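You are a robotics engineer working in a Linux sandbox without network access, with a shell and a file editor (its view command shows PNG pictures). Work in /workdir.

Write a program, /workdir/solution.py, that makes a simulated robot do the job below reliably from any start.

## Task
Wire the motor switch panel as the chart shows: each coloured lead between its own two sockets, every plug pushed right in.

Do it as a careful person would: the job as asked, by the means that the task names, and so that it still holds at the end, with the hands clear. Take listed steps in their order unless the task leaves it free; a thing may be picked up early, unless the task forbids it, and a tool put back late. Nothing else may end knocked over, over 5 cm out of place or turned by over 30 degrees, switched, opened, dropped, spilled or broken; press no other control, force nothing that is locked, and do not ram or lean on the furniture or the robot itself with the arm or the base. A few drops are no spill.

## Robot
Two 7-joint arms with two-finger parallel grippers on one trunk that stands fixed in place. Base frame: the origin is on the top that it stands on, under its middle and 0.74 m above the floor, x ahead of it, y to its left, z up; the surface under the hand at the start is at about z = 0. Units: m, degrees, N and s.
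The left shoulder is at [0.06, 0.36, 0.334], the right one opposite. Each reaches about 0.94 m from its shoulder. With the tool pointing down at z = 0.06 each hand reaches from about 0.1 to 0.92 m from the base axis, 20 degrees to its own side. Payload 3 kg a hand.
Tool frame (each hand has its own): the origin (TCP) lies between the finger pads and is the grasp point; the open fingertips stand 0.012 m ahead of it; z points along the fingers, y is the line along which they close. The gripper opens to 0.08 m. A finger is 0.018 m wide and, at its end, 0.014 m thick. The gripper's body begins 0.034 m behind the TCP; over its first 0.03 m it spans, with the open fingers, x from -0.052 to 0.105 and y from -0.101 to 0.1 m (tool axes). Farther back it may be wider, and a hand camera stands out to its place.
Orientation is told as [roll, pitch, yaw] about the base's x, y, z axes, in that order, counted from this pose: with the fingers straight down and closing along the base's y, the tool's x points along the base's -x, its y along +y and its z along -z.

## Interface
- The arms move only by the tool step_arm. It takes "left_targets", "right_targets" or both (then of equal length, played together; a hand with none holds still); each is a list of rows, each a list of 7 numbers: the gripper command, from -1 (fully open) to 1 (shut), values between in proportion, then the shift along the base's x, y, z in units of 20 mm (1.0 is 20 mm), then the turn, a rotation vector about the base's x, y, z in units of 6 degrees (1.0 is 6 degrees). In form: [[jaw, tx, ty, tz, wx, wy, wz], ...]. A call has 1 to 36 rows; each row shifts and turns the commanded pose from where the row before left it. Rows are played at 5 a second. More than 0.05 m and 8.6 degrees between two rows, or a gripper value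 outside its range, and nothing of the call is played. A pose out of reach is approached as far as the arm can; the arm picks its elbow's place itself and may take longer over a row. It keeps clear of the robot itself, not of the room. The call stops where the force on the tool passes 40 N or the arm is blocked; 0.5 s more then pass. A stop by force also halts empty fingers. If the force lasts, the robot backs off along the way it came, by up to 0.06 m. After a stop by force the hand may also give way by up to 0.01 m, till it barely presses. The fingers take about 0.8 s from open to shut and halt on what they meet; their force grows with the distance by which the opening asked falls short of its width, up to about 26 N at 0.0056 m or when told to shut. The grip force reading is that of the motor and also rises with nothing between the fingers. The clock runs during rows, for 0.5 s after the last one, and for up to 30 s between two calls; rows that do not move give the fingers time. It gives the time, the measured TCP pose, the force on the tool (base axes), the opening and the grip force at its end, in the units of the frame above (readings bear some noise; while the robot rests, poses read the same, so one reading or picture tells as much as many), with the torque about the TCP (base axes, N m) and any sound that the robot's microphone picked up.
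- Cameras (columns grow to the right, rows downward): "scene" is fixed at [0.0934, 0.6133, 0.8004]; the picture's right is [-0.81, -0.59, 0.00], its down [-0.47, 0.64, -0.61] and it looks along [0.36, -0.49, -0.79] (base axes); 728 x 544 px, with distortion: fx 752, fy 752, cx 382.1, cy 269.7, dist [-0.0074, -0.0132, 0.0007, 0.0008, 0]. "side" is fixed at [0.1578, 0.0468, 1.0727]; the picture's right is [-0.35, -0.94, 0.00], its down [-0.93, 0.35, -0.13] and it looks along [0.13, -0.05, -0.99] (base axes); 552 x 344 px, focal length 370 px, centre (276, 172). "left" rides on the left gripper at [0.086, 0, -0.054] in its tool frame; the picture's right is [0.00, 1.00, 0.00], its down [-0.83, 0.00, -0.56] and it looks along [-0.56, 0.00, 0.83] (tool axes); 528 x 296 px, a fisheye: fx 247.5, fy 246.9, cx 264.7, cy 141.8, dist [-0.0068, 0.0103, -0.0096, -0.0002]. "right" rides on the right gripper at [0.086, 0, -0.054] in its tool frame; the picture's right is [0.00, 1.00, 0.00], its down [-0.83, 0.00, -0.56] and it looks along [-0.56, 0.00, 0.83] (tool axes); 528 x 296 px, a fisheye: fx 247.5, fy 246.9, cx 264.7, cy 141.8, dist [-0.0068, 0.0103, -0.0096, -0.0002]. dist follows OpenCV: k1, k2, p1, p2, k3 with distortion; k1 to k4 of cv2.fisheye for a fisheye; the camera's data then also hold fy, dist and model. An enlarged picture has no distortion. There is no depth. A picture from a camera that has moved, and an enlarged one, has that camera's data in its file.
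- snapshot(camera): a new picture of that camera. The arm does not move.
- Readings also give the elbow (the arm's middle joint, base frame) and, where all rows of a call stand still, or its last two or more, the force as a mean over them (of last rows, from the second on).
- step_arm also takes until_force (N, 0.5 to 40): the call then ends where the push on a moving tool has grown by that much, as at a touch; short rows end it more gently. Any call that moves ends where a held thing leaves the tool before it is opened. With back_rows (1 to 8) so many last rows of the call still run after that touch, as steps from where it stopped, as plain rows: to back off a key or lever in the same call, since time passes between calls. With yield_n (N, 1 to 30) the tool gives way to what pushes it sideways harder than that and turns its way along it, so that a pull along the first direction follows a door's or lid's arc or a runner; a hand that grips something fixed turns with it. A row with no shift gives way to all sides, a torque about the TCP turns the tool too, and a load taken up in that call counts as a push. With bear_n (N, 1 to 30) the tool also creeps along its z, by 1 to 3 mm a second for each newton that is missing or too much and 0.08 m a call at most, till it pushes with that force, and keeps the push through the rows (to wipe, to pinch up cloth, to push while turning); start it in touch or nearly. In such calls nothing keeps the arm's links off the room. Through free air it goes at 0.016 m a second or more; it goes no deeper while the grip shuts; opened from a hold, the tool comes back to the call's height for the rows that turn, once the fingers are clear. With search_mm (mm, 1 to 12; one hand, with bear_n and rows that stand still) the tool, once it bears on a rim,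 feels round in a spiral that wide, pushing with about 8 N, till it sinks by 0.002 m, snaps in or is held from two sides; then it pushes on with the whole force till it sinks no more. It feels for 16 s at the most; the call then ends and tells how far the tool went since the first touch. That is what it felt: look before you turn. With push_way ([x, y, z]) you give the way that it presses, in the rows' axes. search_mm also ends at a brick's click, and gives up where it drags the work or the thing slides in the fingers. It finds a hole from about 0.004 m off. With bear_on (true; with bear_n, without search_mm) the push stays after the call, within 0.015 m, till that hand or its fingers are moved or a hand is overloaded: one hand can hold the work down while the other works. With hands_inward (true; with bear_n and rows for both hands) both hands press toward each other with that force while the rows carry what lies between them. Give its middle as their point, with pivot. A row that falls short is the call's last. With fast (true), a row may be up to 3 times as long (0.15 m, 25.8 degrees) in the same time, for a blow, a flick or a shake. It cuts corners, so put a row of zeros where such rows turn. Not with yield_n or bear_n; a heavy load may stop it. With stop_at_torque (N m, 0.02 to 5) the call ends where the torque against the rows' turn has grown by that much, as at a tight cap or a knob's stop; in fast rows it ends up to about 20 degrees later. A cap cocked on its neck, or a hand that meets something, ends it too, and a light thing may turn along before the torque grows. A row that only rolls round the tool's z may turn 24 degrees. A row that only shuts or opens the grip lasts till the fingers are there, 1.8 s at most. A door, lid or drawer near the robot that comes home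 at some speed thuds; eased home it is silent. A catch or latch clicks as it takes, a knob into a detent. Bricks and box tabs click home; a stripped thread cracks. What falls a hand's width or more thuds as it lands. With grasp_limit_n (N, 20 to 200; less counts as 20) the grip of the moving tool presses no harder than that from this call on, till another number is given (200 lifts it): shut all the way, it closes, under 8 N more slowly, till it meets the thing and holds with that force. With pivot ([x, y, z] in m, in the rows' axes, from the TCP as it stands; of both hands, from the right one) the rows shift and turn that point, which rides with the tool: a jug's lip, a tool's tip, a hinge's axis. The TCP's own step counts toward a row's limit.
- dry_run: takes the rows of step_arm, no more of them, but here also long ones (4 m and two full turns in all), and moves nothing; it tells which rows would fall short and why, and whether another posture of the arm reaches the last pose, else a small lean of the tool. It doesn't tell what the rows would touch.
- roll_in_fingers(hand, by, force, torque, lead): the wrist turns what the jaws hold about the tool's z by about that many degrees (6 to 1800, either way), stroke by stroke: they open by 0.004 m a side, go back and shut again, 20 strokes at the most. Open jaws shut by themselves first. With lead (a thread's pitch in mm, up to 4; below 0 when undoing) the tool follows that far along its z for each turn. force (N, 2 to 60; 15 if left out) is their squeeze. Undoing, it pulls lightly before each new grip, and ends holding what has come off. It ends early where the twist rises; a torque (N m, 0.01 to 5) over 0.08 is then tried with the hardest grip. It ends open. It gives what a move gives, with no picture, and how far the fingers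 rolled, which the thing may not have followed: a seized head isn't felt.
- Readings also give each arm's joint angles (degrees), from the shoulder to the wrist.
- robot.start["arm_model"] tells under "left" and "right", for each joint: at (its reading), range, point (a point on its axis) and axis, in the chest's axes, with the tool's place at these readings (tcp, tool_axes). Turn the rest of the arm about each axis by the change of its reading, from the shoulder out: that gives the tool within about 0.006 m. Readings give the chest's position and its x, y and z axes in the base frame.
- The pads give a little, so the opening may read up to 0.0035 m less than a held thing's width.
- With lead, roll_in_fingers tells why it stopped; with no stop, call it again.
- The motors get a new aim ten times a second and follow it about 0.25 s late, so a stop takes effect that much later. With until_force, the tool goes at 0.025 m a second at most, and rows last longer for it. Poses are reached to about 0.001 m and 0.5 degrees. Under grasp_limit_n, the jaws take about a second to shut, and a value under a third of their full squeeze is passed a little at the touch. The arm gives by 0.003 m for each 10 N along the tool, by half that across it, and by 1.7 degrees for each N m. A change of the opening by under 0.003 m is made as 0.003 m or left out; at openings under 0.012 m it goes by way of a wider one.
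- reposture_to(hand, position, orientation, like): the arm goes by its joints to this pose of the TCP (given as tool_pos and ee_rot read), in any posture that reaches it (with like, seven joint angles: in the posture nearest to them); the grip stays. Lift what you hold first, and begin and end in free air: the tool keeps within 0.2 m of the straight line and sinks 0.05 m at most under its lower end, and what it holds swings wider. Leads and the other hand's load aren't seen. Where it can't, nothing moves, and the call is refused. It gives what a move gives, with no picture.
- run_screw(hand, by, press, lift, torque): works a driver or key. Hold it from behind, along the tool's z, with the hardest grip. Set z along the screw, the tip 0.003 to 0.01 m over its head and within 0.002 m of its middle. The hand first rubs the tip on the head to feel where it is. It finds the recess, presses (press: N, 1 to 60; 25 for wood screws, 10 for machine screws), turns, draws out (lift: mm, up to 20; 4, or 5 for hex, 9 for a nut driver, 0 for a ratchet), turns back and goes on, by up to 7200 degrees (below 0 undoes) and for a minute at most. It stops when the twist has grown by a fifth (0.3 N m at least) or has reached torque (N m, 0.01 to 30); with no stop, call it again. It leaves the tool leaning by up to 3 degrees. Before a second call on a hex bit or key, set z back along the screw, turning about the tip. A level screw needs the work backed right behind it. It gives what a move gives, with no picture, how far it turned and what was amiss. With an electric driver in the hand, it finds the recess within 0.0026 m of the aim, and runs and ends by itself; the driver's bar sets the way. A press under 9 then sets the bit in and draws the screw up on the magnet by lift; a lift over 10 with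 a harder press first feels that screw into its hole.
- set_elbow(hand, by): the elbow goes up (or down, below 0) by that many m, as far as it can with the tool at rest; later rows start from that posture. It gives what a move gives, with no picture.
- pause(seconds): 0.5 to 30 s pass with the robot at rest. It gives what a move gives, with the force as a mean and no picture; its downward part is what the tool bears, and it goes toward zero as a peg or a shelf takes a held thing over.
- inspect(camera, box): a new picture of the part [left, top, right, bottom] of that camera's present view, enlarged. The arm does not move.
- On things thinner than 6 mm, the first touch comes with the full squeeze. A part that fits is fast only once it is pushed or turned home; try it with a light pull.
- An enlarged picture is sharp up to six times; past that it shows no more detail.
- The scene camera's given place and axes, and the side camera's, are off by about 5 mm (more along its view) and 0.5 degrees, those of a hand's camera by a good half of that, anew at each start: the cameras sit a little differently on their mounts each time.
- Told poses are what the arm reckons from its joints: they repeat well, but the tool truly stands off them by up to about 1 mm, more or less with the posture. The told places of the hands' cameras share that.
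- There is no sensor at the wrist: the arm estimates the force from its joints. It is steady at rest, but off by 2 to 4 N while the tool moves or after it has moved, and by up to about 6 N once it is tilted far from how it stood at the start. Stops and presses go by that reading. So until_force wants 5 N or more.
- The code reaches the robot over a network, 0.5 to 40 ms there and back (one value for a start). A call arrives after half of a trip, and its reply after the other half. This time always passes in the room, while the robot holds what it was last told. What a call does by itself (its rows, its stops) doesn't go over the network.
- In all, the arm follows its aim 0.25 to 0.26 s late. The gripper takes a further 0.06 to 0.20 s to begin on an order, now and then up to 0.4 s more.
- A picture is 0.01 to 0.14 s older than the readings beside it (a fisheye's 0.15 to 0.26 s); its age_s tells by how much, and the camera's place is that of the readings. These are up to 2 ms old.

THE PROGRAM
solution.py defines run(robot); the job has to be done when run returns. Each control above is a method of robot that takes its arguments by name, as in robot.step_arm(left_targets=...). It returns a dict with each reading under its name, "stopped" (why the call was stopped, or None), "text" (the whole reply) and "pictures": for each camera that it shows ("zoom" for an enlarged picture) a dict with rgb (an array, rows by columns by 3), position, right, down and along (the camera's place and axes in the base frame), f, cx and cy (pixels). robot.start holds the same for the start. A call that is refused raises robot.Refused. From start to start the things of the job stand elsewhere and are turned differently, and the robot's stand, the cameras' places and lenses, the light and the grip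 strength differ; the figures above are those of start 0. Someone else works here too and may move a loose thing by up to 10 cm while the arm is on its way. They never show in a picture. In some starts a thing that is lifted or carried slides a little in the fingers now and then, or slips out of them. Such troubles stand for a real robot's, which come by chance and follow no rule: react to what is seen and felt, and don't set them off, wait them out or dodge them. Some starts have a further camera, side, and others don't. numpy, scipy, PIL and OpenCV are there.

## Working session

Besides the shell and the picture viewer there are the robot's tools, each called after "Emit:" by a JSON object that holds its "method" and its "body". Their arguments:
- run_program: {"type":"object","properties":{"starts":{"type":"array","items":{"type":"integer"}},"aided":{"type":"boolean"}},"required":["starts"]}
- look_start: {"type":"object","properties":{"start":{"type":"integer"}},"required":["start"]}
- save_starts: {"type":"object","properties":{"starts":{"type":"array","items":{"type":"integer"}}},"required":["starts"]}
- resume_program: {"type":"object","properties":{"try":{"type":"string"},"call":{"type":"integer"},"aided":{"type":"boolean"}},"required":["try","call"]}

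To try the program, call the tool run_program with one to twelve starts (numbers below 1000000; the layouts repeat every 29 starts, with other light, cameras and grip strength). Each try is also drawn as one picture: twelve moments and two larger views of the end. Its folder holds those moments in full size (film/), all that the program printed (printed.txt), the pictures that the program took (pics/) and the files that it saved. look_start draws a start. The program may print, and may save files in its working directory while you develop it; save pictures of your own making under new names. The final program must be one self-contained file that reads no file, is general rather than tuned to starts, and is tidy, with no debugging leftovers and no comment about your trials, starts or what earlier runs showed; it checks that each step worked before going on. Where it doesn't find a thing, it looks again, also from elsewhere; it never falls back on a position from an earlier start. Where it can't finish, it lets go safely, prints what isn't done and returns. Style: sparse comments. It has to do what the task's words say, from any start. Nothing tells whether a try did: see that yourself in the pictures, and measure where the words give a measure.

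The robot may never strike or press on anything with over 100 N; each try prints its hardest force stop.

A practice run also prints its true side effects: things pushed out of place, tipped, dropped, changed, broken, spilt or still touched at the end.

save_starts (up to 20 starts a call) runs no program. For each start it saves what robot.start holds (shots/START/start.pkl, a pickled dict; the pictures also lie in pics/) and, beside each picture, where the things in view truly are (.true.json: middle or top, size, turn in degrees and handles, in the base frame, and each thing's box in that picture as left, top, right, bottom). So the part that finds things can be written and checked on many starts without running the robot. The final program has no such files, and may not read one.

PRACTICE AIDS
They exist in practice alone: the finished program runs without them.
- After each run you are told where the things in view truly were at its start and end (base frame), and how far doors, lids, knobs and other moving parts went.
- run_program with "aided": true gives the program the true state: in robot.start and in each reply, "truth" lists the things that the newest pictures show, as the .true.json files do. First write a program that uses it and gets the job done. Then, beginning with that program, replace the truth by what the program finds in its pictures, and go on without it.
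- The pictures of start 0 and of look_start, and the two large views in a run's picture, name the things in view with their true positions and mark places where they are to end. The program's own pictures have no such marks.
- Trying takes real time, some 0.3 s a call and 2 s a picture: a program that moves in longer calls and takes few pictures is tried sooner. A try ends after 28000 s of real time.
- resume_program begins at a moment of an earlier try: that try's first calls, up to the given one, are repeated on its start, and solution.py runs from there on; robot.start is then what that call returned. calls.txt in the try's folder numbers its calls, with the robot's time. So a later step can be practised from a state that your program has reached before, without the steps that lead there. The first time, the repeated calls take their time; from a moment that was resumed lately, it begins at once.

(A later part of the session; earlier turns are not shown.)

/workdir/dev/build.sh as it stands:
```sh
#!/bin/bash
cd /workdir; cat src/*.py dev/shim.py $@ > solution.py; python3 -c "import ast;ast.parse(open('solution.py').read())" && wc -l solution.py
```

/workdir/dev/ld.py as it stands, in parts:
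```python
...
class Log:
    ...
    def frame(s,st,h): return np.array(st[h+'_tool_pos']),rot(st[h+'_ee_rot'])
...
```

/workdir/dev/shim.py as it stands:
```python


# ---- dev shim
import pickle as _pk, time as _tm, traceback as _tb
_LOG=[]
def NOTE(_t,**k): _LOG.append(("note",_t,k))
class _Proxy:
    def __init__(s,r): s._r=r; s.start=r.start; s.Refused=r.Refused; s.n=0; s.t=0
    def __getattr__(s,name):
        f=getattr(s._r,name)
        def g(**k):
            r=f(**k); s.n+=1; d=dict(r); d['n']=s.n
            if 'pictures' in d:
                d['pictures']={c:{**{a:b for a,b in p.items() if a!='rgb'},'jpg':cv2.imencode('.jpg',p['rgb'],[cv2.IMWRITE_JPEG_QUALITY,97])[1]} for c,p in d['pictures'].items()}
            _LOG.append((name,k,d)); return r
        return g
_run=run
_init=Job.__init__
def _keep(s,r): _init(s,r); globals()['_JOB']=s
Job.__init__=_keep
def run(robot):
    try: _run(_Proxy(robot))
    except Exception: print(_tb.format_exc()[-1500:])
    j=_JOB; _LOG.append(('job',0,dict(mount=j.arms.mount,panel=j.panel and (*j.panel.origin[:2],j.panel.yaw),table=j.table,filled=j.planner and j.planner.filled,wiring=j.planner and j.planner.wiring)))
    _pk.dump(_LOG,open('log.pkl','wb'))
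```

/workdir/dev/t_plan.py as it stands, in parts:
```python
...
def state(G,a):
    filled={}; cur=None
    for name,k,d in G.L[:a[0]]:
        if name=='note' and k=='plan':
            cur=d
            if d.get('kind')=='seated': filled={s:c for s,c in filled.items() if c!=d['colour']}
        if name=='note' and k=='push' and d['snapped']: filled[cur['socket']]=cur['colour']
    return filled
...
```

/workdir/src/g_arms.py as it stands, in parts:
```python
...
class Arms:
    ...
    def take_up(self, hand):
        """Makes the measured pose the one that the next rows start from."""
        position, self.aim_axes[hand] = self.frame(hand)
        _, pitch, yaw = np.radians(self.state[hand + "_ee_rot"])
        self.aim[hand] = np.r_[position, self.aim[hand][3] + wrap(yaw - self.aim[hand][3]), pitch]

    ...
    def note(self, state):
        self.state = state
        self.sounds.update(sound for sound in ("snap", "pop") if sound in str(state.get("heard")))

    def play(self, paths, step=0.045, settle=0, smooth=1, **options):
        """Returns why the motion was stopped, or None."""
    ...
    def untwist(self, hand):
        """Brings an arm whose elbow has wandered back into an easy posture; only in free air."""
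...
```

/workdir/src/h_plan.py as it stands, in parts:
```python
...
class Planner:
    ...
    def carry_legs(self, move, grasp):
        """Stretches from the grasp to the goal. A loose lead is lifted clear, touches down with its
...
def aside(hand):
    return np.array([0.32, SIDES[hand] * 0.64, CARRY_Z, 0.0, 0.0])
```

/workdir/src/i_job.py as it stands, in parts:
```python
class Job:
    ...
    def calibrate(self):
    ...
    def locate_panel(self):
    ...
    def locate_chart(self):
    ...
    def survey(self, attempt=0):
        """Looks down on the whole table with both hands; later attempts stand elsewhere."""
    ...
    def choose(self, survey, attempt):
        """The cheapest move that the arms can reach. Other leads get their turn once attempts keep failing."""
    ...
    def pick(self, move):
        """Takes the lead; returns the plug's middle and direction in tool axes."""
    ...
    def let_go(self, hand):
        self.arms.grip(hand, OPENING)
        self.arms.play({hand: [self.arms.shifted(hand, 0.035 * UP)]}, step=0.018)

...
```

View /workdir/tmp/a.png

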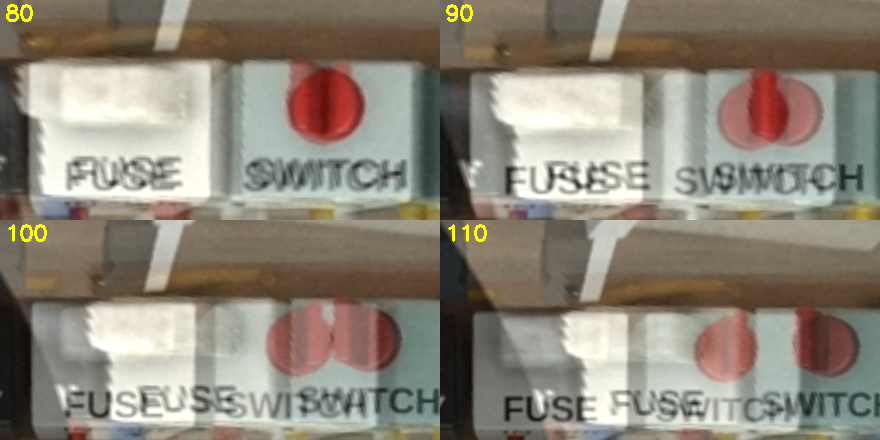

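```bash
cd /workdir; cat > dev/x4.py <<'E'
def _run(robot):
    import time
    j=Job(robot); a=j.arms; j.calibrate(); j.locate_panel(); j.locate_chart()
    move=j.choose(j.survey(),0); hand=move.hand; j.pick(move)
    def watch(tag,n):
        out=[]
        for i in range(n):
            r=robot.dry_run(**{hand+'_targets':[[1,0,0,0,0,0,0]]})
            T=[t for t in r.get('truth',[]) if t['name']==move.colour+' plug']
            if T: b=min(T,key=lambda t:t['centre'][2]); out.append(((np.array(b['centre'])-a.frame(hand)[0])[:2]*1000).round().astype(int).tolist())
            time.sleep(0.15)
        print(tag,a.state['time_s'],' '.join(f'{x},{y}' for x,y in out))
    legs=j.planner.carry_legs(move,a.aim[hand])
    a.move({hand:legs[0]},step=0.04,smooth=5); watch('lift',40)
    t=a.state['time_s']; here=a.aim[hand].copy()
    a.move({hand:legs[1]},step=0.04,smooth=5); watch('transfer',40)
    a.move({hand:[here]},step=0.04,smooth=9); watch('back9',24)
    a.move({hand:legs[1]},step=0.04,smooth=4); watch('s4',24)
    a.move({hand:legs[2]},step=0.025); j.let_go(hand)
    j.survey()
    a.move({'right':[np.array([0.40,-0.3,0.25,0,-0.3])],'left':[aside('left')]})
    r=robot.reposture_to(hand='right',position=[0.37,-0.3,0.22],orientation=[0,-40,0],like=[57,21,-16,144,136,-6,-93]); a.note(r); a.take_up('right'); print(r['right_joint angles'])
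    for p in ([0.37,-0.3,0.10,0,-0.25],[0.37,-0.3,0.3,0,0.3],[0.37,-0.3,0.3,0.19,-0.7]):
        print(a.play({'right':[np.array(p)]}),a.state['right_joint angles'],a.state['right_tool_pos'],a.state['right_ee_rot'])
    a.untwist('right'); print(a.state['right_joint angles'])
E
bash dev/build.sh dev/x4.py
```

```text
1147 solution.py
```

Emit:
{"method": "run_program", "body": {"starts": [0], "aided": true}}

```text
start 0: the program ran to its end; ended at 78 s after 162 calls; force stops 0; side effects: none; picture: runs/016_start0/film.png
truly, at the start (base frame, m): yellow link lead middle [0.267, 0.234, 0.003]; yellow plug middle [0.35, 0.254, 0.006], turned -92.0 degrees; yellow plug middle [0.348, 0.208, 0.006], turned -92.0 degrees; green link lead middle [0.247, 0.145, 0.003]; green plug middle [0.332, 0.151, 0.006], turned -102.0 degrees; green plug middle [0.323, 0.106, 0.006], turned -101.0 degrees; blue link lead middle [0.26, -0.023, 0.003]; blue plug middle [0.379, 0.068, 0.006], turned -99.0 degrees; blue plug middle [0.345, -0.145, 0.006], turned -99.0 degrees; red link lead middle [0.246, -0.251, 0.003]; red plug middle [0.32, -0.208, 0.006], turned -75.0 degrees; red plug middle [0.332, -0.252, 0.006], turned -75.0 degrees; black link lead middle [0.299, -0.327, 0.003]; black plug middle [0.385, -0.325, 0.006], turned -103.0 degrees; black plug middle [0.374, -0.369, 0.006], turned -103.0 degrees; white link lead middle [0.304, 0.38, 0.003]
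truly, at the end (base frame, m): yellow link lead middle [0.295, 0.498, 0.004]; yellow plug middle [0.367, 0.543, 0.006], turned -80.0 degrees; yellow plug middle [0.384, 0.487, 0.007], turned -77.0 degrees; green link lead middle [0.247, 0.145, 0.003]; green plug middle [0.332, 0.151, 0.006], turned -102.0 degrees; green plug middle [0.323, 0.106, 0.006], turned -101.0 degrees; blue link lead middle [0.26, -0.023, 0.003]; blue plug middle [0.379, 0.068, 0.006], turned -99.0 degrees; blue plug middle [0.345, -0.145, 0.006], turned -99.0 degrees; red link lead middle [0.246, -0.251, 0.003]; red plug middle [0.32, -0.208, 0.006], turned -75.0 degrees; red plug middle [0.332, -0.252, 0.006], turned -75.0 degrees; black link lead middle [0.299, -0.327, 0.003]; black plug middle [0.385, -0.325, 0.006], turned -103.0 degrees; black plug middle [0.374, -0.369, 0.006], turned -103.0 degrees; white link lead middle [0.304, 0.38, 0.003]
lift 25.6 -21,34 -28,32 -34,30 -39,28 -43,27 -47,25 -49,24 -52,23 -54,23 -55,22 -57,21 -58,21 -60,20 -60,20 -60,20 -62,19 -62,19 -62,19 -64,19 -64,19 -64,19 -64,19 -64,19 -64,19 -64,19 -64,19 -64,19 -64,19 -64,19 -64,19 -64,19 -64,19 -64,19 -64,19 -64,19 -64,19 -64,19 -64,19 -64,19 -64,19
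transfer 34.8 -72,-10 -71,-6 -70,-3 -69,0 -69,2 -68,4 -68,5 -68,7 -67,8 -67,9 -67,10 -67,10 -67,11 -66,11 -66,12 -66,12 -66,13 -66,13 -66,13 -66,13 -66,13 -66,13 -66,13 -66,13 -66,13 -66,13 -66,13 -66,13 -66,13 -66,13 -66,13 -66,13 -66,13 -66,13 -66,13 -66,13 -66,13 -66,13 -66,13 -66,13
back9 44.9 -56,44 -58,40 -58,36 -59,33 -60,31 -60,28 -61,27 -61,25 -61,24 -62,23 -62,22 -62,21 -63,20 -63,20 -63,19 -63,19 -63,18 -63,18 -63,18 -63,18 -63,18 -63,18 -63,18 -63,18
s4 51.4 -71,-14 -70,-10 -69,-6 -68,-3 -68,0 -67,2 -67,4 -66,5 -66,7 -66,8 -66,9 -66,9 -65,10 -65,11 -65,11 -65,12 -65,12 -65,12 -65,12 -65,12 -65,12 -65,12 -65,12 -65,12
[-6.6, -32.4, 45.6, 169.6, 133.6, -3.0, -93.6]
None [-72.8, -5.6, 106.2, 166.6, 90.2, -2.5, -56.5] [0.3691, -0.2991, 0.1001] [0.0, -14.2, 0.0]
None [-49.3, -47.9, 52.1, 147.4, 31.5, 87.1, -21.2] [0.3707, -0.2993, 0.3001] [-0.3, 17.1, -0.2]
out of reach [-40.3, -93.7, 56.3, 173.7, 76.5, 76.4, -44.7] [0.3698, -0.2997, 0.3005] [-0.1, -28.6, 8.6]
[-40.3, -93.7, 56.3, 173.7, 76.5, 76.4, -44.7]
```

```bash
cd /workdir && wc -l src/*.py && cat src/a_head.py src/g_arms.py
```

```text
  102 src/a_head.py
   30 src/b_calib.py
   87 src/c_panel.py
   45 src/d_chart.py
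  112 src/e_leads.py
  135 src/f_survey.py
  124 src/g_arms.py
  198 src/h_plan.py
  264 src/i_job.py
 1097 total
"""Wires the motor switch panel: reads the chart, then plugs in one lead after another."""
from collections import Counter, namedtuple
from itertools import combinations, product

import cv2
import numpy as np
from scipy import ndimage
from scipy.spatial.transform import Rotation

SIDES = {"left": 1, "right": -1}
HANDS = tuple(SIDES)
COLOURS = ("red", "blue", "white", "yellow", "black", "green")
UP = np.array([0.0, 0.0, 1.0])

# Sockets from left to right, measured along the panel from its middle.
SOCKETS = np.array([261, 223, 159, 121, 57, 19, -45, -83, -121, -159, -223, -261]) / 1000
SOCKET_Z, RING = 0.050, 0.0075
PANEL_HALF = 0.315
PANEL_DEPTH = 0.11

# A plug along its axis, from its middle: pin tip, barrel front and rear, end of the cone.
TIP, FRONT, REAR, TAIL = 0.026, 0.010, -0.018, -0.026
BARREL = 0.006
LEG_GAP = 0.05

OPENING = 0.020
GRIP_AT, GRIP_Z = -0.009, 0.0132
CARRY_Z = 0.335
SHOULDER = np.array([0.06, 0.36])
EASY_POSTURE = [0, -20, 0, 145, 0, 75, 0]
STANDOFF, LOOK_LOW = 0.010, 0.010
HELD_BOX = [200, 206, 328, 286]


class Trouble(Exception):
    """A step did not work out; the job goes on from a fresh look."""


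def other(hand):
    return HANDS[1 - HANDS.index(hand)]


def unit(angle):
    return np.array([np.cos(angle), np.sin(angle), 0.0])


def wrap(angle):
    return (angle + np.pi) % (2 * np.pi) - np.pi


def attitude(yaw=0.0, pitch=0.0, roll=0.0):
    """Tool axes as columns. A pitch below zero points the fingers forward."""
    return Rotation.from_euler("xyz", [roll, pitch, yaw]).as_matrix() @ np.diag([-1.0, 1.0, -1.0])


def lattice(*axes):
    return np.stack(np.meshgrid(*axes, indexing="ij"), -1)


def search(score, centre, span, steps, rounds=3):
    """Coarse-to-fine grid search for the best score; returns the parameters and that score."""
    centre, span, steps = np.array(centre, float), np.array(span, float), np.array(steps)
    for _ in range(rounds):
        grid = lattice(*[np.linspace(c - s, c + s, n) for c, s, n in zip(centre, span, steps)])
        grid = grid.reshape(-1, len(centre))
        values = np.concatenate([score(grid[i:i + 2000]) for i in range(0, len(grid), 2000)])
        centre = grid[values.argmax()]
        span = 2 * span / np.maximum(steps - 1, 1)
        steps = np.minimum(steps, 7)
    return centre, values.max()


class View:
    """A picture with its camera."""

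    def __init__(self, picture, shift=0.0, turn=(0.0, 0.0, 0.0)):
        self.rgb = picture["rgb"].astype(np.float32)
        self.origin = np.array(picture["position"], float) + shift
        self.axes = Rotation.from_rotvec(turn).apply([picture["right"], picture["down"], picture["along"]])
        self.focal = np.array([picture["f"], picture.get("fy", picture["f"])], float)
        self.centre = np.array([picture["cx"], picture["cy"]], float)
        self.fisheye = picture["dist"] if picture.get("model") == "fisheye" else None

    def project(self, points):
        q = ((points - self.origin) @ self.axes.T).astype(np.float32)
        if self.fisheye is None:
            scale = 1 / np.maximum(q[..., 2], 1e-4)
        else:
            radius = np.hypot(q[..., 0], q[..., 1]) + 1e-9
            angle = np.minimum(np.arctan2(radius, q[..., 2]), 1.3)
            scale = angle * (1 + angle ** 2 * np.polyval(self.fisheye[::-1], angle ** 2)) / radius
        return q[..., :2] * scale[..., None] * self.focal + self.centre

    def sample(self, image, points, outside=0.0):
        """Values of an image of this view at points in space."""
        uv = self.project(points).astype(np.float32)
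        flat = uv.reshape(-1, 2)
        padded = np.resize(flat, (len(flat) // 1000 + 1, 1000, 2))
        values = cv2.remap(image, padded, None, cv2.INTER_LINEAR, borderValue=(outside,) * 4)
        return values.reshape(-1, *image.shape[2:])[:len(flat)].reshape(*uv.shape[:-1], *image.shape[2:])


def stretch(hand, pose):
    """Level distance from the shoulder to the wrist."""
    return np.linalg.norm(pose[:2] + 0.2 * np.sin(pose[4]) * unit(pose[3])[:2] - SHOULDER * [1, SIDES[hand]])


def strain(hand, poses):
    """Zero in the middle of the arm's reach, 2 at its limits, infinite well past them."""
    radii = np.array([stretch(hand, pose) for pose in poses])
    nearest = min(radius for radius, pose in zip(radii, poses) if pose[2] < 0.25)
    excess = max(0.0, (0.34 - nearest) / 0.08, (radii.max() - 0.72) / 0.06)
    return 2 * excess ** 2 if excess < 1.5 else np.inf


def eased(hand, pose):
    """The pose, leant just enough to keep the wrist off the shoulder."""
    leant = [pose + [0, 0, 0, 0, lean] for lean in np.outer(np.arange(0, 0.41, 0.05), [1, -1]).ravel()]
    return max((p for p in leant if abs(p[4]) < 0.36), key=lambda p: min(stretch(hand, p), 0.285), default=pose)


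class Arms:
    """Moves the hands through poses (x, y, z, yaw, pitch) and takes their pictures."""

    def __init__(self, robot):
        self.robot, self.state, self.sounds = robot, robot.start, set()
        self.opening = dict.fromkeys(HANDS, 0.08)
        self.mount = dict.fromkeys(HANDS, np.zeros((2, 3)))
        self.aim, self.aim_axes = dict.fromkeys(HANDS, np.zeros(5)), {}
        for hand in HANDS:
            self.take_up(hand)

    def frame(self, hand):
        roll, pitch, yaw = np.radians(self.state[hand + "_ee_rot"])
        return np.array(self.state[hand + "_tool_pos"]), attitude(yaw, pitch, roll)

    def width(self, hand):
        return self.state[hand + "_gripper_width"]

    def take_up(self, hand):
        """Makes the measured pose the one that the next rows start from."""
        position, self.aim_axes[hand] = self.frame(hand)
        _, pitch, yaw = np.radians(self.state[hand + "_ee_rot"])
        self.aim[hand] = np.r_[position, self.aim[hand][3] + wrap(yaw - self.aim[hand][3]), pitch]

    def rows(self, paths, step, turn, settle=0, smooth=1):
        """Rows for step_arm. smooth spreads each change of speed over that many rows."""
        tracks = {}
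        for hand, path in paths.items():
            poses, jaw = [self.aim[hand]], 1 - self.opening[hand] / 0.04
            for goal in path:
                change = goal - poses[-1]
                count = int(max(np.linalg.norm(change[:3]) / step, np.linalg.norm(change[3:]) / turn)) + 1
                poses += list(np.linspace(poses[-1], goal, count + 1)[1:])
            poses = np.pad(poses, ((smooth - 1, smooth - 1), (0, 0)), "edge")
            poses = np.lib.stride_tricks.sliding_window_view(poses, smooth, 0).mean(-1)
            axes = [self.aim_axes[hand]] + [attitude(*pose[3:]) for pose in poses[1:]]
            spins = [Rotation.from_matrix(b @ a.T).as_rotvec(degrees=True) for a, b in zip(axes, axes[1:])]
            tracks[hand] = [np.r_[jaw, shift / 0.02, spin / 6].tolist()
                            for shift, spin in zip(np.diff(poses[:, :3], axis=0), spins)], [jaw] + [0.0] * 6
        length = max(len(track) for track, _ in tracks.values()) + settle
        return {hand + "_targets": track + [rest] * (length - len(track)) for hand, (track, rest) in tracks.items()}

    def can_reach(self, paths):
        try:
            return "every row is in reach" in self.robot.dry_run(**self.rows(paths, 0.2, 1.0))["text"]
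        except self.robot.Refused:
            return False

    def note(self, state):
        self.state = state
        self.sounds.update(sound for sound in ("snap", "pop") if sound in str(state.get("heard")))

    def play(self, paths, step=0.045, settle=0, smooth=1, **options):
        """Returns why the motion was stopped, or None."""
        rows = self.rows(paths, step, 0.12, settle, smooth)
        for first in range(0, max(map(len, rows.values())), 36):
            self.note(self.robot.step_arm(**{key: track[first:first + 36] for key, track in rows.items()}, **options))
            if self.state["stopped"] or "out of reach" in self.state["text"]:
                for hand in paths:
                    self.take_up(hand)
                return self.state["stopped"] or "out of reach"
        for hand, path in paths.items():
            if len(path):
                self.aim[hand], self.aim_axes[hand] = path[-1], attitude(*path[-1][3:])
        return None

    def untwist(self, hand):
        """Brings an arm whose elbow has wandered back into an easy posture; only in free air."""
        joints = self.state[hand + "_joint angles"]
        if self.aim[hand][2] > 0.25 and max(abs(joints[2]), abs(joints[4])) > 45:
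            try:
                self.note(self.robot.reposture_to(hand=hand, position=self.state[hand + "_tool_pos"],
                                                  orientation=self.state[hand + "_ee_rot"], like=EASY_POSTURE))
            except self.robot.Refused:
                return
            self.take_up(hand)

    def move(self, paths, **options):
        """A motion that is to meet nothing on its way."""
        stopped = self.play(paths, **options)
        if stopped:
            raise Trouble(f"a motion was stopped: {stopped}")
        for hand in paths:
            if np.linalg.norm(self.frame(hand)[0] - self.aim[hand][:3]) > 0.008:
                self.take_up(hand)
                raise Trouble(f"the {hand} hand fell short")

    def shifted(self, hand, shift):
        return self.aim[hand] + np.r_[shift, 0, 0]

    def grip(self, hand, opening):
        self.opening[hand] = opening
        self.play({hand: []}, settle=1)

    def view(self, hand, box=None):
        if box is None:
            picture = self.robot.snapshot(camera=hand)["pictures"][hand]
        else:
            picture = self.robot.inspect(camera=hand, box=box)["pictures"]["zoom"]
        return View(picture, *self.mount[hand] @ self.frame(hand)[1].T)

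    def fingers(self, hand):
        return finger_solids(*self.frame(hand), self.width(hand))
```

```bash
cd /workdir && cat src/h_plan.py
```

```text
# kind tells what is gripped: a loose "plug", the "cable", or a plug that is "seated" in the socket source.
Hold = namedtuple("Hold", "kind pose side source")
Move = namedtuple("Move", "hand colour hold grasp goal socket")


class Planner:
    """Decides which lead to take next, by what, with which hand, and where to."""

    def __init__(self, panel, wiring):
        self.panel, self.wiring = panel, wiring
        self.filled = {}
        self.tries = Counter()
        self.misses = []

    def free_sockets(self, colour):
        return [socket for socket in self.wiring[colour] if socket not in self.filled]

    def span(self, colour):
        return SOCKETS[self.wiring[colour]][::-1]

    def is_long(self, colour):
        return np.ptp(self.span(colour)) > 0.2

    def lane_cost(self, colour, v):
        """How much a plug laid down at v would come to lie on other leads that are already wired."""
        cost = 0.0
        for socket, wired in self.filled.items():
            low, high = (SOCKETS[socket],) * 2 if self.is_long(wired) else self.span(wired)
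            cost = max(cost, (wired != colour) * (1 - max(low - v, v - high, 0) / 0.045))
        return cost

    def blockers(self, survey, colour):
        """Loose leads where this one is to be laid, or on top of it."""
        low, high = self.span(colour)
        zone = survey.zone((-0.17, 0), (low - 0.035, high + 0.035))
        if not self.is_long(colour):
            lanes = [v + side * LEG_GAP for v in (low, high) for side in (-1, 1)]
            lane = min(lanes, key=lambda v: self.lane_cost(colour, v) + 0.2 * (not low < v < high))
            zone |= survey.zone((-0.2, 0), (min(low, lane) - 0.03, max(high, lane) + 0.03))
        loose = [c for c in COLOURS if c != colour and len(self.free_sockets(c)) == 2 and self.tries[c, "park"] < 4]
        return [c for c in loose if (survey.lead(c) & zone).sum() > 12 or survey.cover(c, colour) > 1.0]

    def agenda(self, survey):
        """Leads that could be taken now, the best first, and whether each only has to be put out of the way."""
        todo = sorted((c for c in COLOURS if self.free_sockets(c)),
                      key=lambda c: (not self.is_long(c), np.abs(self.span(c)).max()))
        ready = [c for c in todo if len(self.free_sockets(c)) == 1]
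        for i, colour in enumerate(todo):
            low, high = self.span(colour)
            waits = any(self.is_long(c) or (self.span(c)[0] < high and self.span(c)[1] > low) for c in todo[:i])
            if colour not in ready and not waits and not self.blockers(survey, colour):
                ready.append(colour)
        blockers = self.blockers(survey, todo[0])
        order = sorted(blockers, key=lambda b: sum(survey.cover(c, b) for c in blockers if c != b))
        return [(c, False) for c in ready] + [(c, True) for c in order]

    def hand_is_clear(self, pose):
        """Whether the gripper's body stays off the table, the panel and the plugs in it."""
        u, v, z = self.panel.local(pose[:3] + HAND_BODY @ attitude(*pose[3:]).T).T
        height = np.where((u > -0.003) & (u < PANEL_DEPTH) & (np.abs(v) < 0.3), 0.085, 0.016)
        height[(u > 0.025) & (u < PANEL_DEPTH) & (v < -0.19) & (v > -0.3)] = 0.132
        for socket in self.filled:
            height[(u > -0.031) & (u < -0.003) & (np.abs(v - SOCKETS[socket]) < 0.01)] = 0.057
        return bool((z > height).all())

    def crowding(self, survey, colour, hold):
        """Area (mm2) of other things where the fingers are to come down."""
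        spots = lattice(GRIP_AT + np.linspace(-0.011, 0.011, 12), np.arange(-0.025, 0.026, 0.002)).reshape(-1, 2)
        points = hold.pose[:3] + spots @ [unit(hold.pose[3]), unit(hold.pose[3] + np.pi / 2)]
        beside = np.abs(spots[:, 1]) > (0.012 if hold.kind == "plug" else 0.008)
        ink = [survey.at(survey.ink[c] * survey.lead(c), points) * (c != colour or beside) for c in COLOURS]
        return 4 * np.max(ink, 0).sum()

    def clear_grasp(self, plug, pitch):
        """A grasp with room for the hand, or None. Near the panel the hand stays squarer to it than the plug."""
        for slack, back in product(np.arange(0, 0.55, 0.1), (0.0, 0.003)):
            pose = grasp_pose(plug, pitch) - np.r_[back * unit(plug[3]), 0, 0]
            pose[3] -= np.clip(wrap(plug[3] - self.panel.yaw), -slack, slack)
            if self.hand_is_clear(pose):
                return pose
        return None

    def carry_legs(self, move, grasp):
        """Stretches from the grasp to the goal. A loose lead is lifted clear, touches down with its
        far plug and is drawn backwards, so that this plug comes to lie flat beside the held one."""
        def at(u, v, z):
            return eased(move.hand, self.panel.pose(u, v, z, grasp[4]))

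        (u0, v0, _), (u1, v1, _) = self.panel.local(np.array([grasp[:3], move.goal[:3]]))
        last = [move.goal + [0, 0, 0.02 * (move.socket is None), 0, 0]]
        if self.is_long(move.colour) or (move.hold.kind == "plug" and len(self.free_sockets(move.colour)) == 1):
            return [[np.r_[grasp[:2], 0.05, grasp[3:]], at(min(u0, -0.065), v0, 0.085),
                     at(min(u1, -0.065), v1, 0.085)] + last]
        land, lane = u1 + 0.05, v1 + 0.02 * move.hold.side
        transfer = [at(0, v0, CARRY_Z)] * int(u0 > 0) + [at(0, lane, CARRY_Z)] * int(land > 0.02)
        return [[np.r_[grasp[:2], 0.06, grasp[3:]], eased(move.hand, np.r_[grasp[:2], 0.2, grasp[3:]]),
                 at(max(u0, -0.07), v0, CARRY_Z)],
                transfer + [at(land, lane, CARRY_Z)],
                [at(land, lane, 0.255), at(land - 0.053, lane, 0.19), at(land - 0.105, v1, 0.06)] + last]

    def holds(self, survey, colour):
        """Places to take a lead by, each with its cost."""
        free = self.free_sockets(colour)
        found = [(0, "plug", pose, None) for pose in survey.plugs(colour, len(free))]
        if len(free) == 2 or self.is_long(colour):
            found += [(9, "cable", pose, None) for pose in survey.cable_spots(colour)]
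        else:
            found += [(8, "seated", self.panel.pose(-FRONT, SOCKETS[socket], SOCKET_Z), socket)
                      for socket in self.wiring[colour] if socket in self.filled]
        lead, holds = self.panel.place(survey.grid[survey.lead(colour)]), []
        for cost, kind, pose, source in found:
            side = 1 if ((lead - pose[:3]) @ unit(pose[3] + np.pi / 2)).sum() > 0 else -1
            hold = Hold(kind, np.r_[pose[:3], wrap(pose[3]), 0], side, source)
            cost += 4 * sum(np.linalg.norm(pose[:3] - miss) < 0.015 for miss in self.misses)
            cost += 2 * self.tries[colour, kind] if kind != "plug" else 0
            holds.append((cost + (kind != "seated") * self.crowding(survey, colour, hold) / 25, hold))
        return sorted(holds, key=lambda item: item[0])[:5]

    def parking_goals(self, survey, colour, hold):
        """Free places beside the panel, as (cost, u, v, None); the long lead is only drawn back."""
        u0, v0, _ = self.panel.local(hold.pose[:3])
        if self.is_long(colour):
            return [(0, min(u0 - 0.04, -0.13) if u0 > -0.17 else -0.11, v0, None)]
        free = np.maximum(survey.bare, ndimage.binary_dilation(survey.lead(colour), iterations=3))
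        goals = []
        for hand, sign in SIDES.items():
            later = min(strain(hand, [self.panel.pose(-0.045, v, SOCKET_Z)]) for v in self.span(colour))
            later += min(strain(hand, [self.panel.pose(-0.045, max(self.span(colour), key=abs), SOCKET_Z)]), 5)
            spots = []
            for u, v in product((-0.1, -0.04, 0.02, 0.08), sign * np.arange(0.38, 0.66, 0.03)):
                vs = (v - hold.side * 0.045, v + hold.side * (LEG_GAP + 0.05))
                if 0.36 < np.abs(vs).min() and np.abs(vs).max() < survey.VS[-1]:
                    litter = 1 - free[survey.zone((u - 0.18, u + 0.04), vs)].mean()
                    cost = 300 * litter + abs(v - v0) + 2 * abs(u + 0.04) + min(later, 6)
                    spots.append((cost, strain(hand, [self.panel.pose(u - 0.03, v, 0.06)]), u, v))
            spots.sort(key=lambda spot: spot[0] + spot[1])
            goals += [(cost, u, v, None) for cost, _, u, v in spots[:3] if cost < 15]
        return goals

    def socket_goals(self, colour, hold):
        """Sockets for this plug, as (cost, u, v, socket)."""
        v0 = self.panel.local(hold.pose[:3])[1]
        sockets = [s for s in self.wiring[colour] if s not in self.filled or s == hold.source]
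        goals = []
        for socket in sockets:
            crossed = hold.side * (SOCKETS[sockets].mean() - SOCKETS[socket]) < 0
            if len(sockets) == 1:
                cost = 0
            elif self.is_long(colour):
                cost = 20 * crossed + 25 * abs(SOCKETS[socket] - v0) * (abs(SOCKETS[socket] - v0) < 0.2)
            else:
                cost = 1.5 * crossed + 7 * self.lane_cost(colour, SOCKETS[socket] + hold.side * LEG_GAP)
            goals.append((cost, -TIP - STANDOFF, SOCKETS[socket], socket))
        return goals

    def moves(self, survey, colour, park):
        """Ways to get on with this lead that leave room for the hand, as (cost, move), the cheapest first."""
        options = []
        for base, hold in self.holds(survey, colour):
            goals = [] if park or hold.kind == "cable" else self.socket_goals(colour, hold)
            if hold.kind == "cable" or (hold.kind == "plug" and len(self.free_sockets(colour)) == 2):
                detour = 0 if park else 6 + 4 * self.tries[colour, "park"]
                goals += [(cost + detour, *rest) for cost, *rest in self.parking_goals(survey, colour, hold)]
            for pitch, extra in ((0.0, 0.0), (-0.13, 0.4), (-0.25, 0.8), (-0.32, 2.5), (0.2, 1.5)):
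                grasp = self.clear_grasp(hold.pose, pitch)
                if grasp is None:
                    continue
                extra += 6 * abs(grasp[3] - hold.pose[3])
                extra += 2 * (not self.hand_is_clear(grasp + np.r_[0.006 * self.panel.inward, 0, 0]))
                for cost, u, v, socket in goals:
                    if socket is None:
                        goal = end = grasp_pose(self.panel.pose(u, v, BARREL + 0.001), pitch)
                    else:
                        goal = grasp_pose(self.panel.pose(u, v, SOCKET_Z - LOOK_LOW), pitch)
                        end = grasp_pose(self.panel.pose(0.005 - FRONT, v, SOCKET_Z), pitch)
                    if not self.hand_is_clear(end):
                        continue
                    for hand, turns in product(HANDS, {0, -int(np.sign(grasp[3])) * int(abs(grasp[3]) > 1.5)}):
                        move = Move(hand, colour, hold, grasp + [0, 0, 0, 2 * np.pi * turns, 0], goal, socket)
                        effort = strain(hand, [move.grasp, goal, end, goal + [0.05, 0, CARRY_Z, 0, 0]])
                        effort += max(0.0, -SIDES[hand] * grasp[1], -SIDES[hand] * goal[1]) + abs(turns)
                        options.append((base + cost + extra + effort, move))
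        return sorted((option for option in options if option[0] < np.inf), key=lambda option: option[0])


def grasp_pose(plug, pitch):
    rise = GRIP_Z - BARREL + 0.007 * abs(pitch)
    return np.r_[plug[:3] + (GRIP_AT + rise * np.tan(pitch)) * unit(plug[3]) + rise * UP, plug[3], pitch]


def look_pose(hand, grasp):
    return eased(hand, np.r_[grasp[:2] - 0.01 * unit(grasp[3])[:2], 0.105, grasp[3], 0.0])


def aside(hand):
    return np.array([0.32, SIDES[hand] * 0.64, CARRY_Z, 0.0, 0.0])
```

```bash
cd /workdir && cat src/i_job.py
```

```text
class Job:
    def __init__(self, robot):
        self.arms = Arms(robot)
        self.panel, self.planner = None, None
        self.table = {}

    def calibrate(self):
        arms, best = self.arms, dict.fromkeys(HANDS, (0.0,))
        for x, pitch in ((0.37, 0.25), (0.40, 0.55), (0.34, 0.0)):
            arms.move({hand: [np.array([x, side * 0.24, 0.27, 0, pitch])] for hand, side in SIDES.items()}, settle=2)
            for hand in HANDS:
                view = arms.view(hand)
                *error, quality = mount_error(view, *arms.frame(hand))
                best[hand] = max(best[hand], (quality, error), key=lambda item: item[0])
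                self.table[hand] = table_colour(view)
            if min(item[0] for item in best.values()) > 0.5:
                arms.mount = {hand: np.array(best[hand][1]) for hand in HANDS}
                return
        raise Trouble("the hand cameras could not be calibrated")

    def locate_panel(self):
        views = []
        for x, y in ((0.35, 0.0), (0.35, 0.14), (0.35, -0.14), (0.42, 0.0)):
            self.arms.move({hand: [eased(hand, np.array([x, y + side * 0.19, 0.17, 0, -0.14]))]
                            for hand, side in SIDES.items()}, settle=2)
            views += [self.arms.view(hand) for hand in HANDS]
            self.panel = find_panel(views)
            if self.panel:
                return
        raise Trouble("the panel's sockets were not found")

    def locate_chart(self):
        self.arms.opening = dict.fromkeys(HANDS, OPENING)
        for hand, u, v, z in (("right", -0.02, -0.06, 0.27), ("left", -0.02, 0.08, 0.27), ("right", 0.0, -0.2, 0.3),
                              ("left", 0.0, 0.2, 0.3), ("right", -0.08, 0.0, 0.32)):
            self.arms.play({hand: [self.panel.pose(u, v, z, -0.55)], other(hand): [aside(other(hand))]}, settle=2)
            wiring = read_chart(self.arms.view(hand), self.panel)
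            if wiring:
                self.planner = Planner(self.panel, wiring)
                return
        raise Trouble("the chart could not be read")

    def look(self, hands):
        hidden = fixed_solids(self.panel, self.planner.filled) + [s for hand in hands for s in self.arms.fingers(hand)]
        return Survey(self.panel, [self.arms.view(hand) for hand in hands], hidden)

    def rise_to(self, poses):
        """Takes both hands straight up out of the leads, then to these poses."""
        arms, paths = self.arms, {}
        for hand, pose in poses.items():
            low = arms.aim[hand][2] < 0.14
            paths[hand] = [eased(hand, arms.shifted(hand, (0.15 - arms.aim[hand][2]) * UP))] * int(low) + [pose]
        if arms.play(paths, settle=2):
            for hand in HANDS:
                arms.play({hand: [arms.shifted(hand, max(0.3 - arms.aim[hand][2], 0) * UP)]})
                arms.untwist(hand)
            arms.move({hand: [pose] for hand, pose in poses.items()}, settle=2)

    def survey(self, attempt=0):
        """Looks down on the whole table with both hands; later attempts stand elsewhere."""
        du, spread, z = ((0, 0.25, 0.30), (0.07, 0.36, 0.30), (-0.02, 0.17, 0.34))[attempt % 3]
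        u = max(-0.07, 0.35 - self.panel.origin[0]) + du
        self.rise_to({hand: self.panel.pose(u, side * spread, z, 0.42) for hand, side in SIDES.items()})
        survey = self.look(HANDS)
        for hand in HANDS:
            self.arms.untwist(hand)
        return survey

    def approach(self, move):
        above = look_pose(move.hand, move.grasp)
        return {move.hand: [above + [0, 0, 0.08, 0, 0], above], other(move.hand): [aside(other(move.hand))]}

    def choose(self, survey, attempt):
        """The cheapest move that the arms can reach. Other leads get their turn once attempts keep failing."""
        for colour, park in self.planner.agenda(survey)[:1 + attempt // 2]:
            for cost, move in self.planner.moves(survey, colour, park)[:50]:
                paths = self.approach(move)
                paths[move.hand] += [move.grasp] + sum(self.planner.carry_legs(move, move.grasp), []) + [move.goal]
                if self.arms.can_reach(paths):
                    NOTE('plan', colour=colour, park=move.socket is None, hand=move.hand, plug=move.hold.pose, grasp=move.grasp, goal=move.goal, socket=move.socket, kind=move.hold.kind, side=move.hold.side, cost=cost)
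                    return move
        raise Trouble("no lead is in sight and in reach")

    def look_closer(self, move):
        """The pose of what is to be gripped, seen from right above it."""
        known = move.hold.pose.copy()
        if move.hold.kind != "seated":
            near = self.look([move.hand])
            poses = near.plugs(move.colour, 3) if move.hold.kind == "plug" else near.cable_spots(move.colour)
            poses = [p for p in poses if np.linalg.norm(p[:2] - known[:2]) < 0.02 and abs(wrap(p[3] - known[3])) < 0.6]
            if not poses:
                raise Trouble(f"the {move.colour} lead is no longer where it was")
            known = min(poses, key=lambda p: np.linalg.norm(p[:2] - known[:2]))
        known[3] = move.grasp[3] + wrap(known[3] - move.grasp[3])
        return known

    def pick(self, move):
        """Takes the lead; returns the plug's middle and direction in tool axes."""
        arms, hand = self.arms, move.hand
        arms.move(self.approach(move), settle=2)
        plug = self.look_closer(move)
        grasp = self.planner.clear_grasp(plug, move.grasp[4])
        if grasp is None:
            raise Trouble(f"there is no room for the hand at the {move.colour} lead")
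        NOTE('near', plug=plug, grasp=grasp)
        arms.opening[hand] = OPENING + 0.02 * abs(grasp[3] - plug[3])
        arms.move({hand: [grasp + [0, 0, 0.045, 0, 0], grasp + [0, 0, 0.017, 0, 0]]}, step=0.025)
        error = arms.aim[hand][:3] - arms.frame(hand)[0]
        arms.play({hand: [grasp + np.r_[error, 0, 0]]}, step=0.005, until_force=10)
        if arms.frame(hand)[0][2] > grasp[2] + 0.003:
            raise Trouble(f"the fingers met something beside the {move.colour} lead")
        arms.grip(hand, 0.0)
        self.check_grip(move)
        position, axes = arms.frame(hand)
        return [1, 0, 1] * (np.array([plug[:3] - position, unit(arms.aim[hand][3])]) @ axes)

    def check_grip(self, move):
        low, high = (0.0015, 0.008) if move.hold.kind == "cable" else (0.009, 0.013)
        if not low < self.arms.width(move.hand) < high:
            raise Trouble(f"the {move.colour} lead is not between the pads")

    def unplug(self, move):
        self.arms.sounds.clear()
        self.arms.move({move.hand: [self.arms.shifted(move.hand, -0.035 * self.panel.inward)]}, step=0.006)
        if "pop" in self.arms.sounds or self.arms.width(move.hand) > 0.009:
            del self.planner.filled[move.hold.source]
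        self.arms.sounds.clear()
        self.check_grip(move)

    def line_up(self, move, held):
        """Measures plug and ring in one picture and brings the pin before the hole; returns the new held."""
        arms, panel, hand = self.arms, self.panel, move.hand
        view = arms.view(hand, HELD_BOX)
        position, axes = arms.frame(hand)
        direction = axes @ held[1]
        plug, quality = fit_held_plug(view, np.r_[position + axes @ held[0], np.arctan2(direction[1], direction[0]),
                                                  np.arcsin(direction[2])])
        ring, clarity = fit_ring(view, goldness(view, self.table[hand]), panel, SOCKETS[move.socket])
        NOTE('fit', hand=hand, colour=move.colour, socket=move.socket, plug=plug, quality=quality, ring=ring, clarity=clarity, held=held, frame=(position, axes))
        held = np.array([plug[:3] - position, plug_axis(plug)]) @ axes
        tip = held[0] + TIP * held[1]

        def pose(depth, pitch):
            return np.r_[ring + depth * panel.inward - attitude(panel.yaw, pitch) @ tip, panel.yaw, pitch]

        level = arms.aim[hand][4] + plug[4]
        pitches = [p for p in level + np.arange(-0.12, 0.13, 0.02) if self.planner.hand_is_clear(pose(TIP - FRONT, p))]
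        if quality < 0.2 or clarity < 0.08 or not pitches:
            raise Trouble(f"the {move.colour} plug cannot be lined up with its socket")
        arms.move({hand: [pose(-0.004, min(pitches, key=lambda p: abs(p - level)))]}, step=0.01, settle=1)
        position, axes = arms.frame(hand)
        error = ring - position - axes @ tip
        error -= (error @ panel.inward) * panel.inward
        if np.linalg.norm(error) > 0.0004:
            arms.move({hand: [arms.shifted(hand, error)]})
        return held

    def push_home(self, hand, held):
        """Pushes the pin in, feeling for the hole if need be; returns whether the plug snapped home."""
        arms, inward = self.arms, self.panel.inward

        def depth():
            position, axes = arms.frame(hand)
            return self.panel.local(position + axes @ (held[0] + TIP * held[1]))[0]

        def aim_at(wanted, **options):
            lead = (arms.aim[hand][:3] - arms.frame(hand)[0]) @ inward
            arms.play({hand: [arms.shifted(hand, (wanted - depth() - lead) * inward)]}, step=0.004, **options)

        arms.sounds.discard("snap")
        aim_at(0.011, settle=1, until_force=13)
        NOTE('enter', depth=depth())
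        if depth() < 0.005:
            arms.play({hand: []}, settle=5, bear_n=14, search_mm=5, push_way=inward.tolist())
            arms.take_up(hand)
            NOTE('search', depth=depth())
        for excess in (0.010, 0.014, 0.019):
            if depth() > 0.005 and "snap" not in arms.sounds:
                aim_at(TIP - FRONT + excess, settle=1, until_force=36)
                NOTE('push', depth=depth(), snapped="snap" in arms.sounds)
        home = "snap" in arms.sounds
        aim_at(depth() - 0.001 if home else -0.008)
        return home

    def insert(self, move, held):
        for _ in range(2):
            self.check_grip(move)
            held = self.line_up(move, held)
            if self.push_home(move.hand, held):
                self.planner.filled[move.socket] = move.colour
                return
            self.arms.move({move.hand: [move.goal]}, step=0.01, settle=2)
        raise Trouble(f"the {move.colour} plug did not go home")

    def let_go(self, hand):
        self.arms.grip(hand, OPENING)
        self.arms.play({hand: [self.arms.shifted(hand, 0.035 * UP)]}, step=0.018)

    def carry_out(self, move):
        arms, planner, hand = self.arms, self.planner, move.hand
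        planner.misses.append(move.hold.pose[:3])
        held = self.pick(move)
        planner.tries.update([(move.colour, move.hold.kind)] + [(move.colour, "park")] * (move.socket is None))
        if move.hold.kind == "seated":
            self.unplug(move)
        *legs, last = planner.carry_legs(move, arms.aim[hand])
        for leg in legs:
            arms.move({hand: leg}, step=0.04, smooth=5)
            self.check_grip(move)
        arms.move({hand: last}, step=0.025, settle=0 if move.socket is None else 2)
        if move.socket is None:
            self.check_grip(move)
            arms.play({hand: [move.goal]}, step=0.005, until_force=6)
        else:
            self.insert(move, held)
        self.let_go(hand)
        planner.misses.pop()

    def recover(self):
        """Sets down whatever is held, in front of the panel, and opens the hands."""
        arms = self.arms
        for hand in HANDS:
            arms.take_up(hand)
            u, v, z = self.panel.local(arms.aim[hand][:3])
            if arms.opening[hand] == 0 and arms.width(hand) > 0.0015 and z > 0.03:
                arms.untwist(hand)
                for spot in product((min(u, -0.11), -0.075), (v, v - 0.06, v + 0.06, 0.0)):
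                    path = [eased(hand, self.panel.pose(*at, arms.aim[hand][4]))
                            for at in ((spot[0], v, z), (*spot, max(z, 0.085)), (*spot, 0.04))]
                    if arms.can_reach({hand: path}):
                        arms.play({hand: path}, step=0.025)
                        arms.play({hand: [arms.shifted(hand, -0.022 * UP)]}, step=0.005, until_force=6)
                        break
            if arms.opening[hand] == 0:
                self.let_go(hand)

    def work(self):
        self.calibrate()
        self.locate_panel()
        self.locate_chart()
        failures = 0
        for _ in range(60):
            if len(self.planner.filled) == len(SOCKETS) or failures > 5:
                break
            try:
                self.carry_out(self.choose(self.survey(failures), failures))
                failures = 0
            except Trouble as trouble:
                print("Trying again:", trouble)
                NOTE('trouble', text=str(trouble))
                failures += 1
                self.recover()
        self.rise_to({hand: self.panel.pose(0.03, side * 0.17, 0.2, 0.42) for hand, side in SIDES.items()})
        self.look(HANDS)
        self.survey()


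def run(robot):
    job = Job(robot)
    try:
        job.work()
    except Trouble as trouble:
        print("Giving up:", trouble)
    print(len(job.planner.filled), "plugs in")
```

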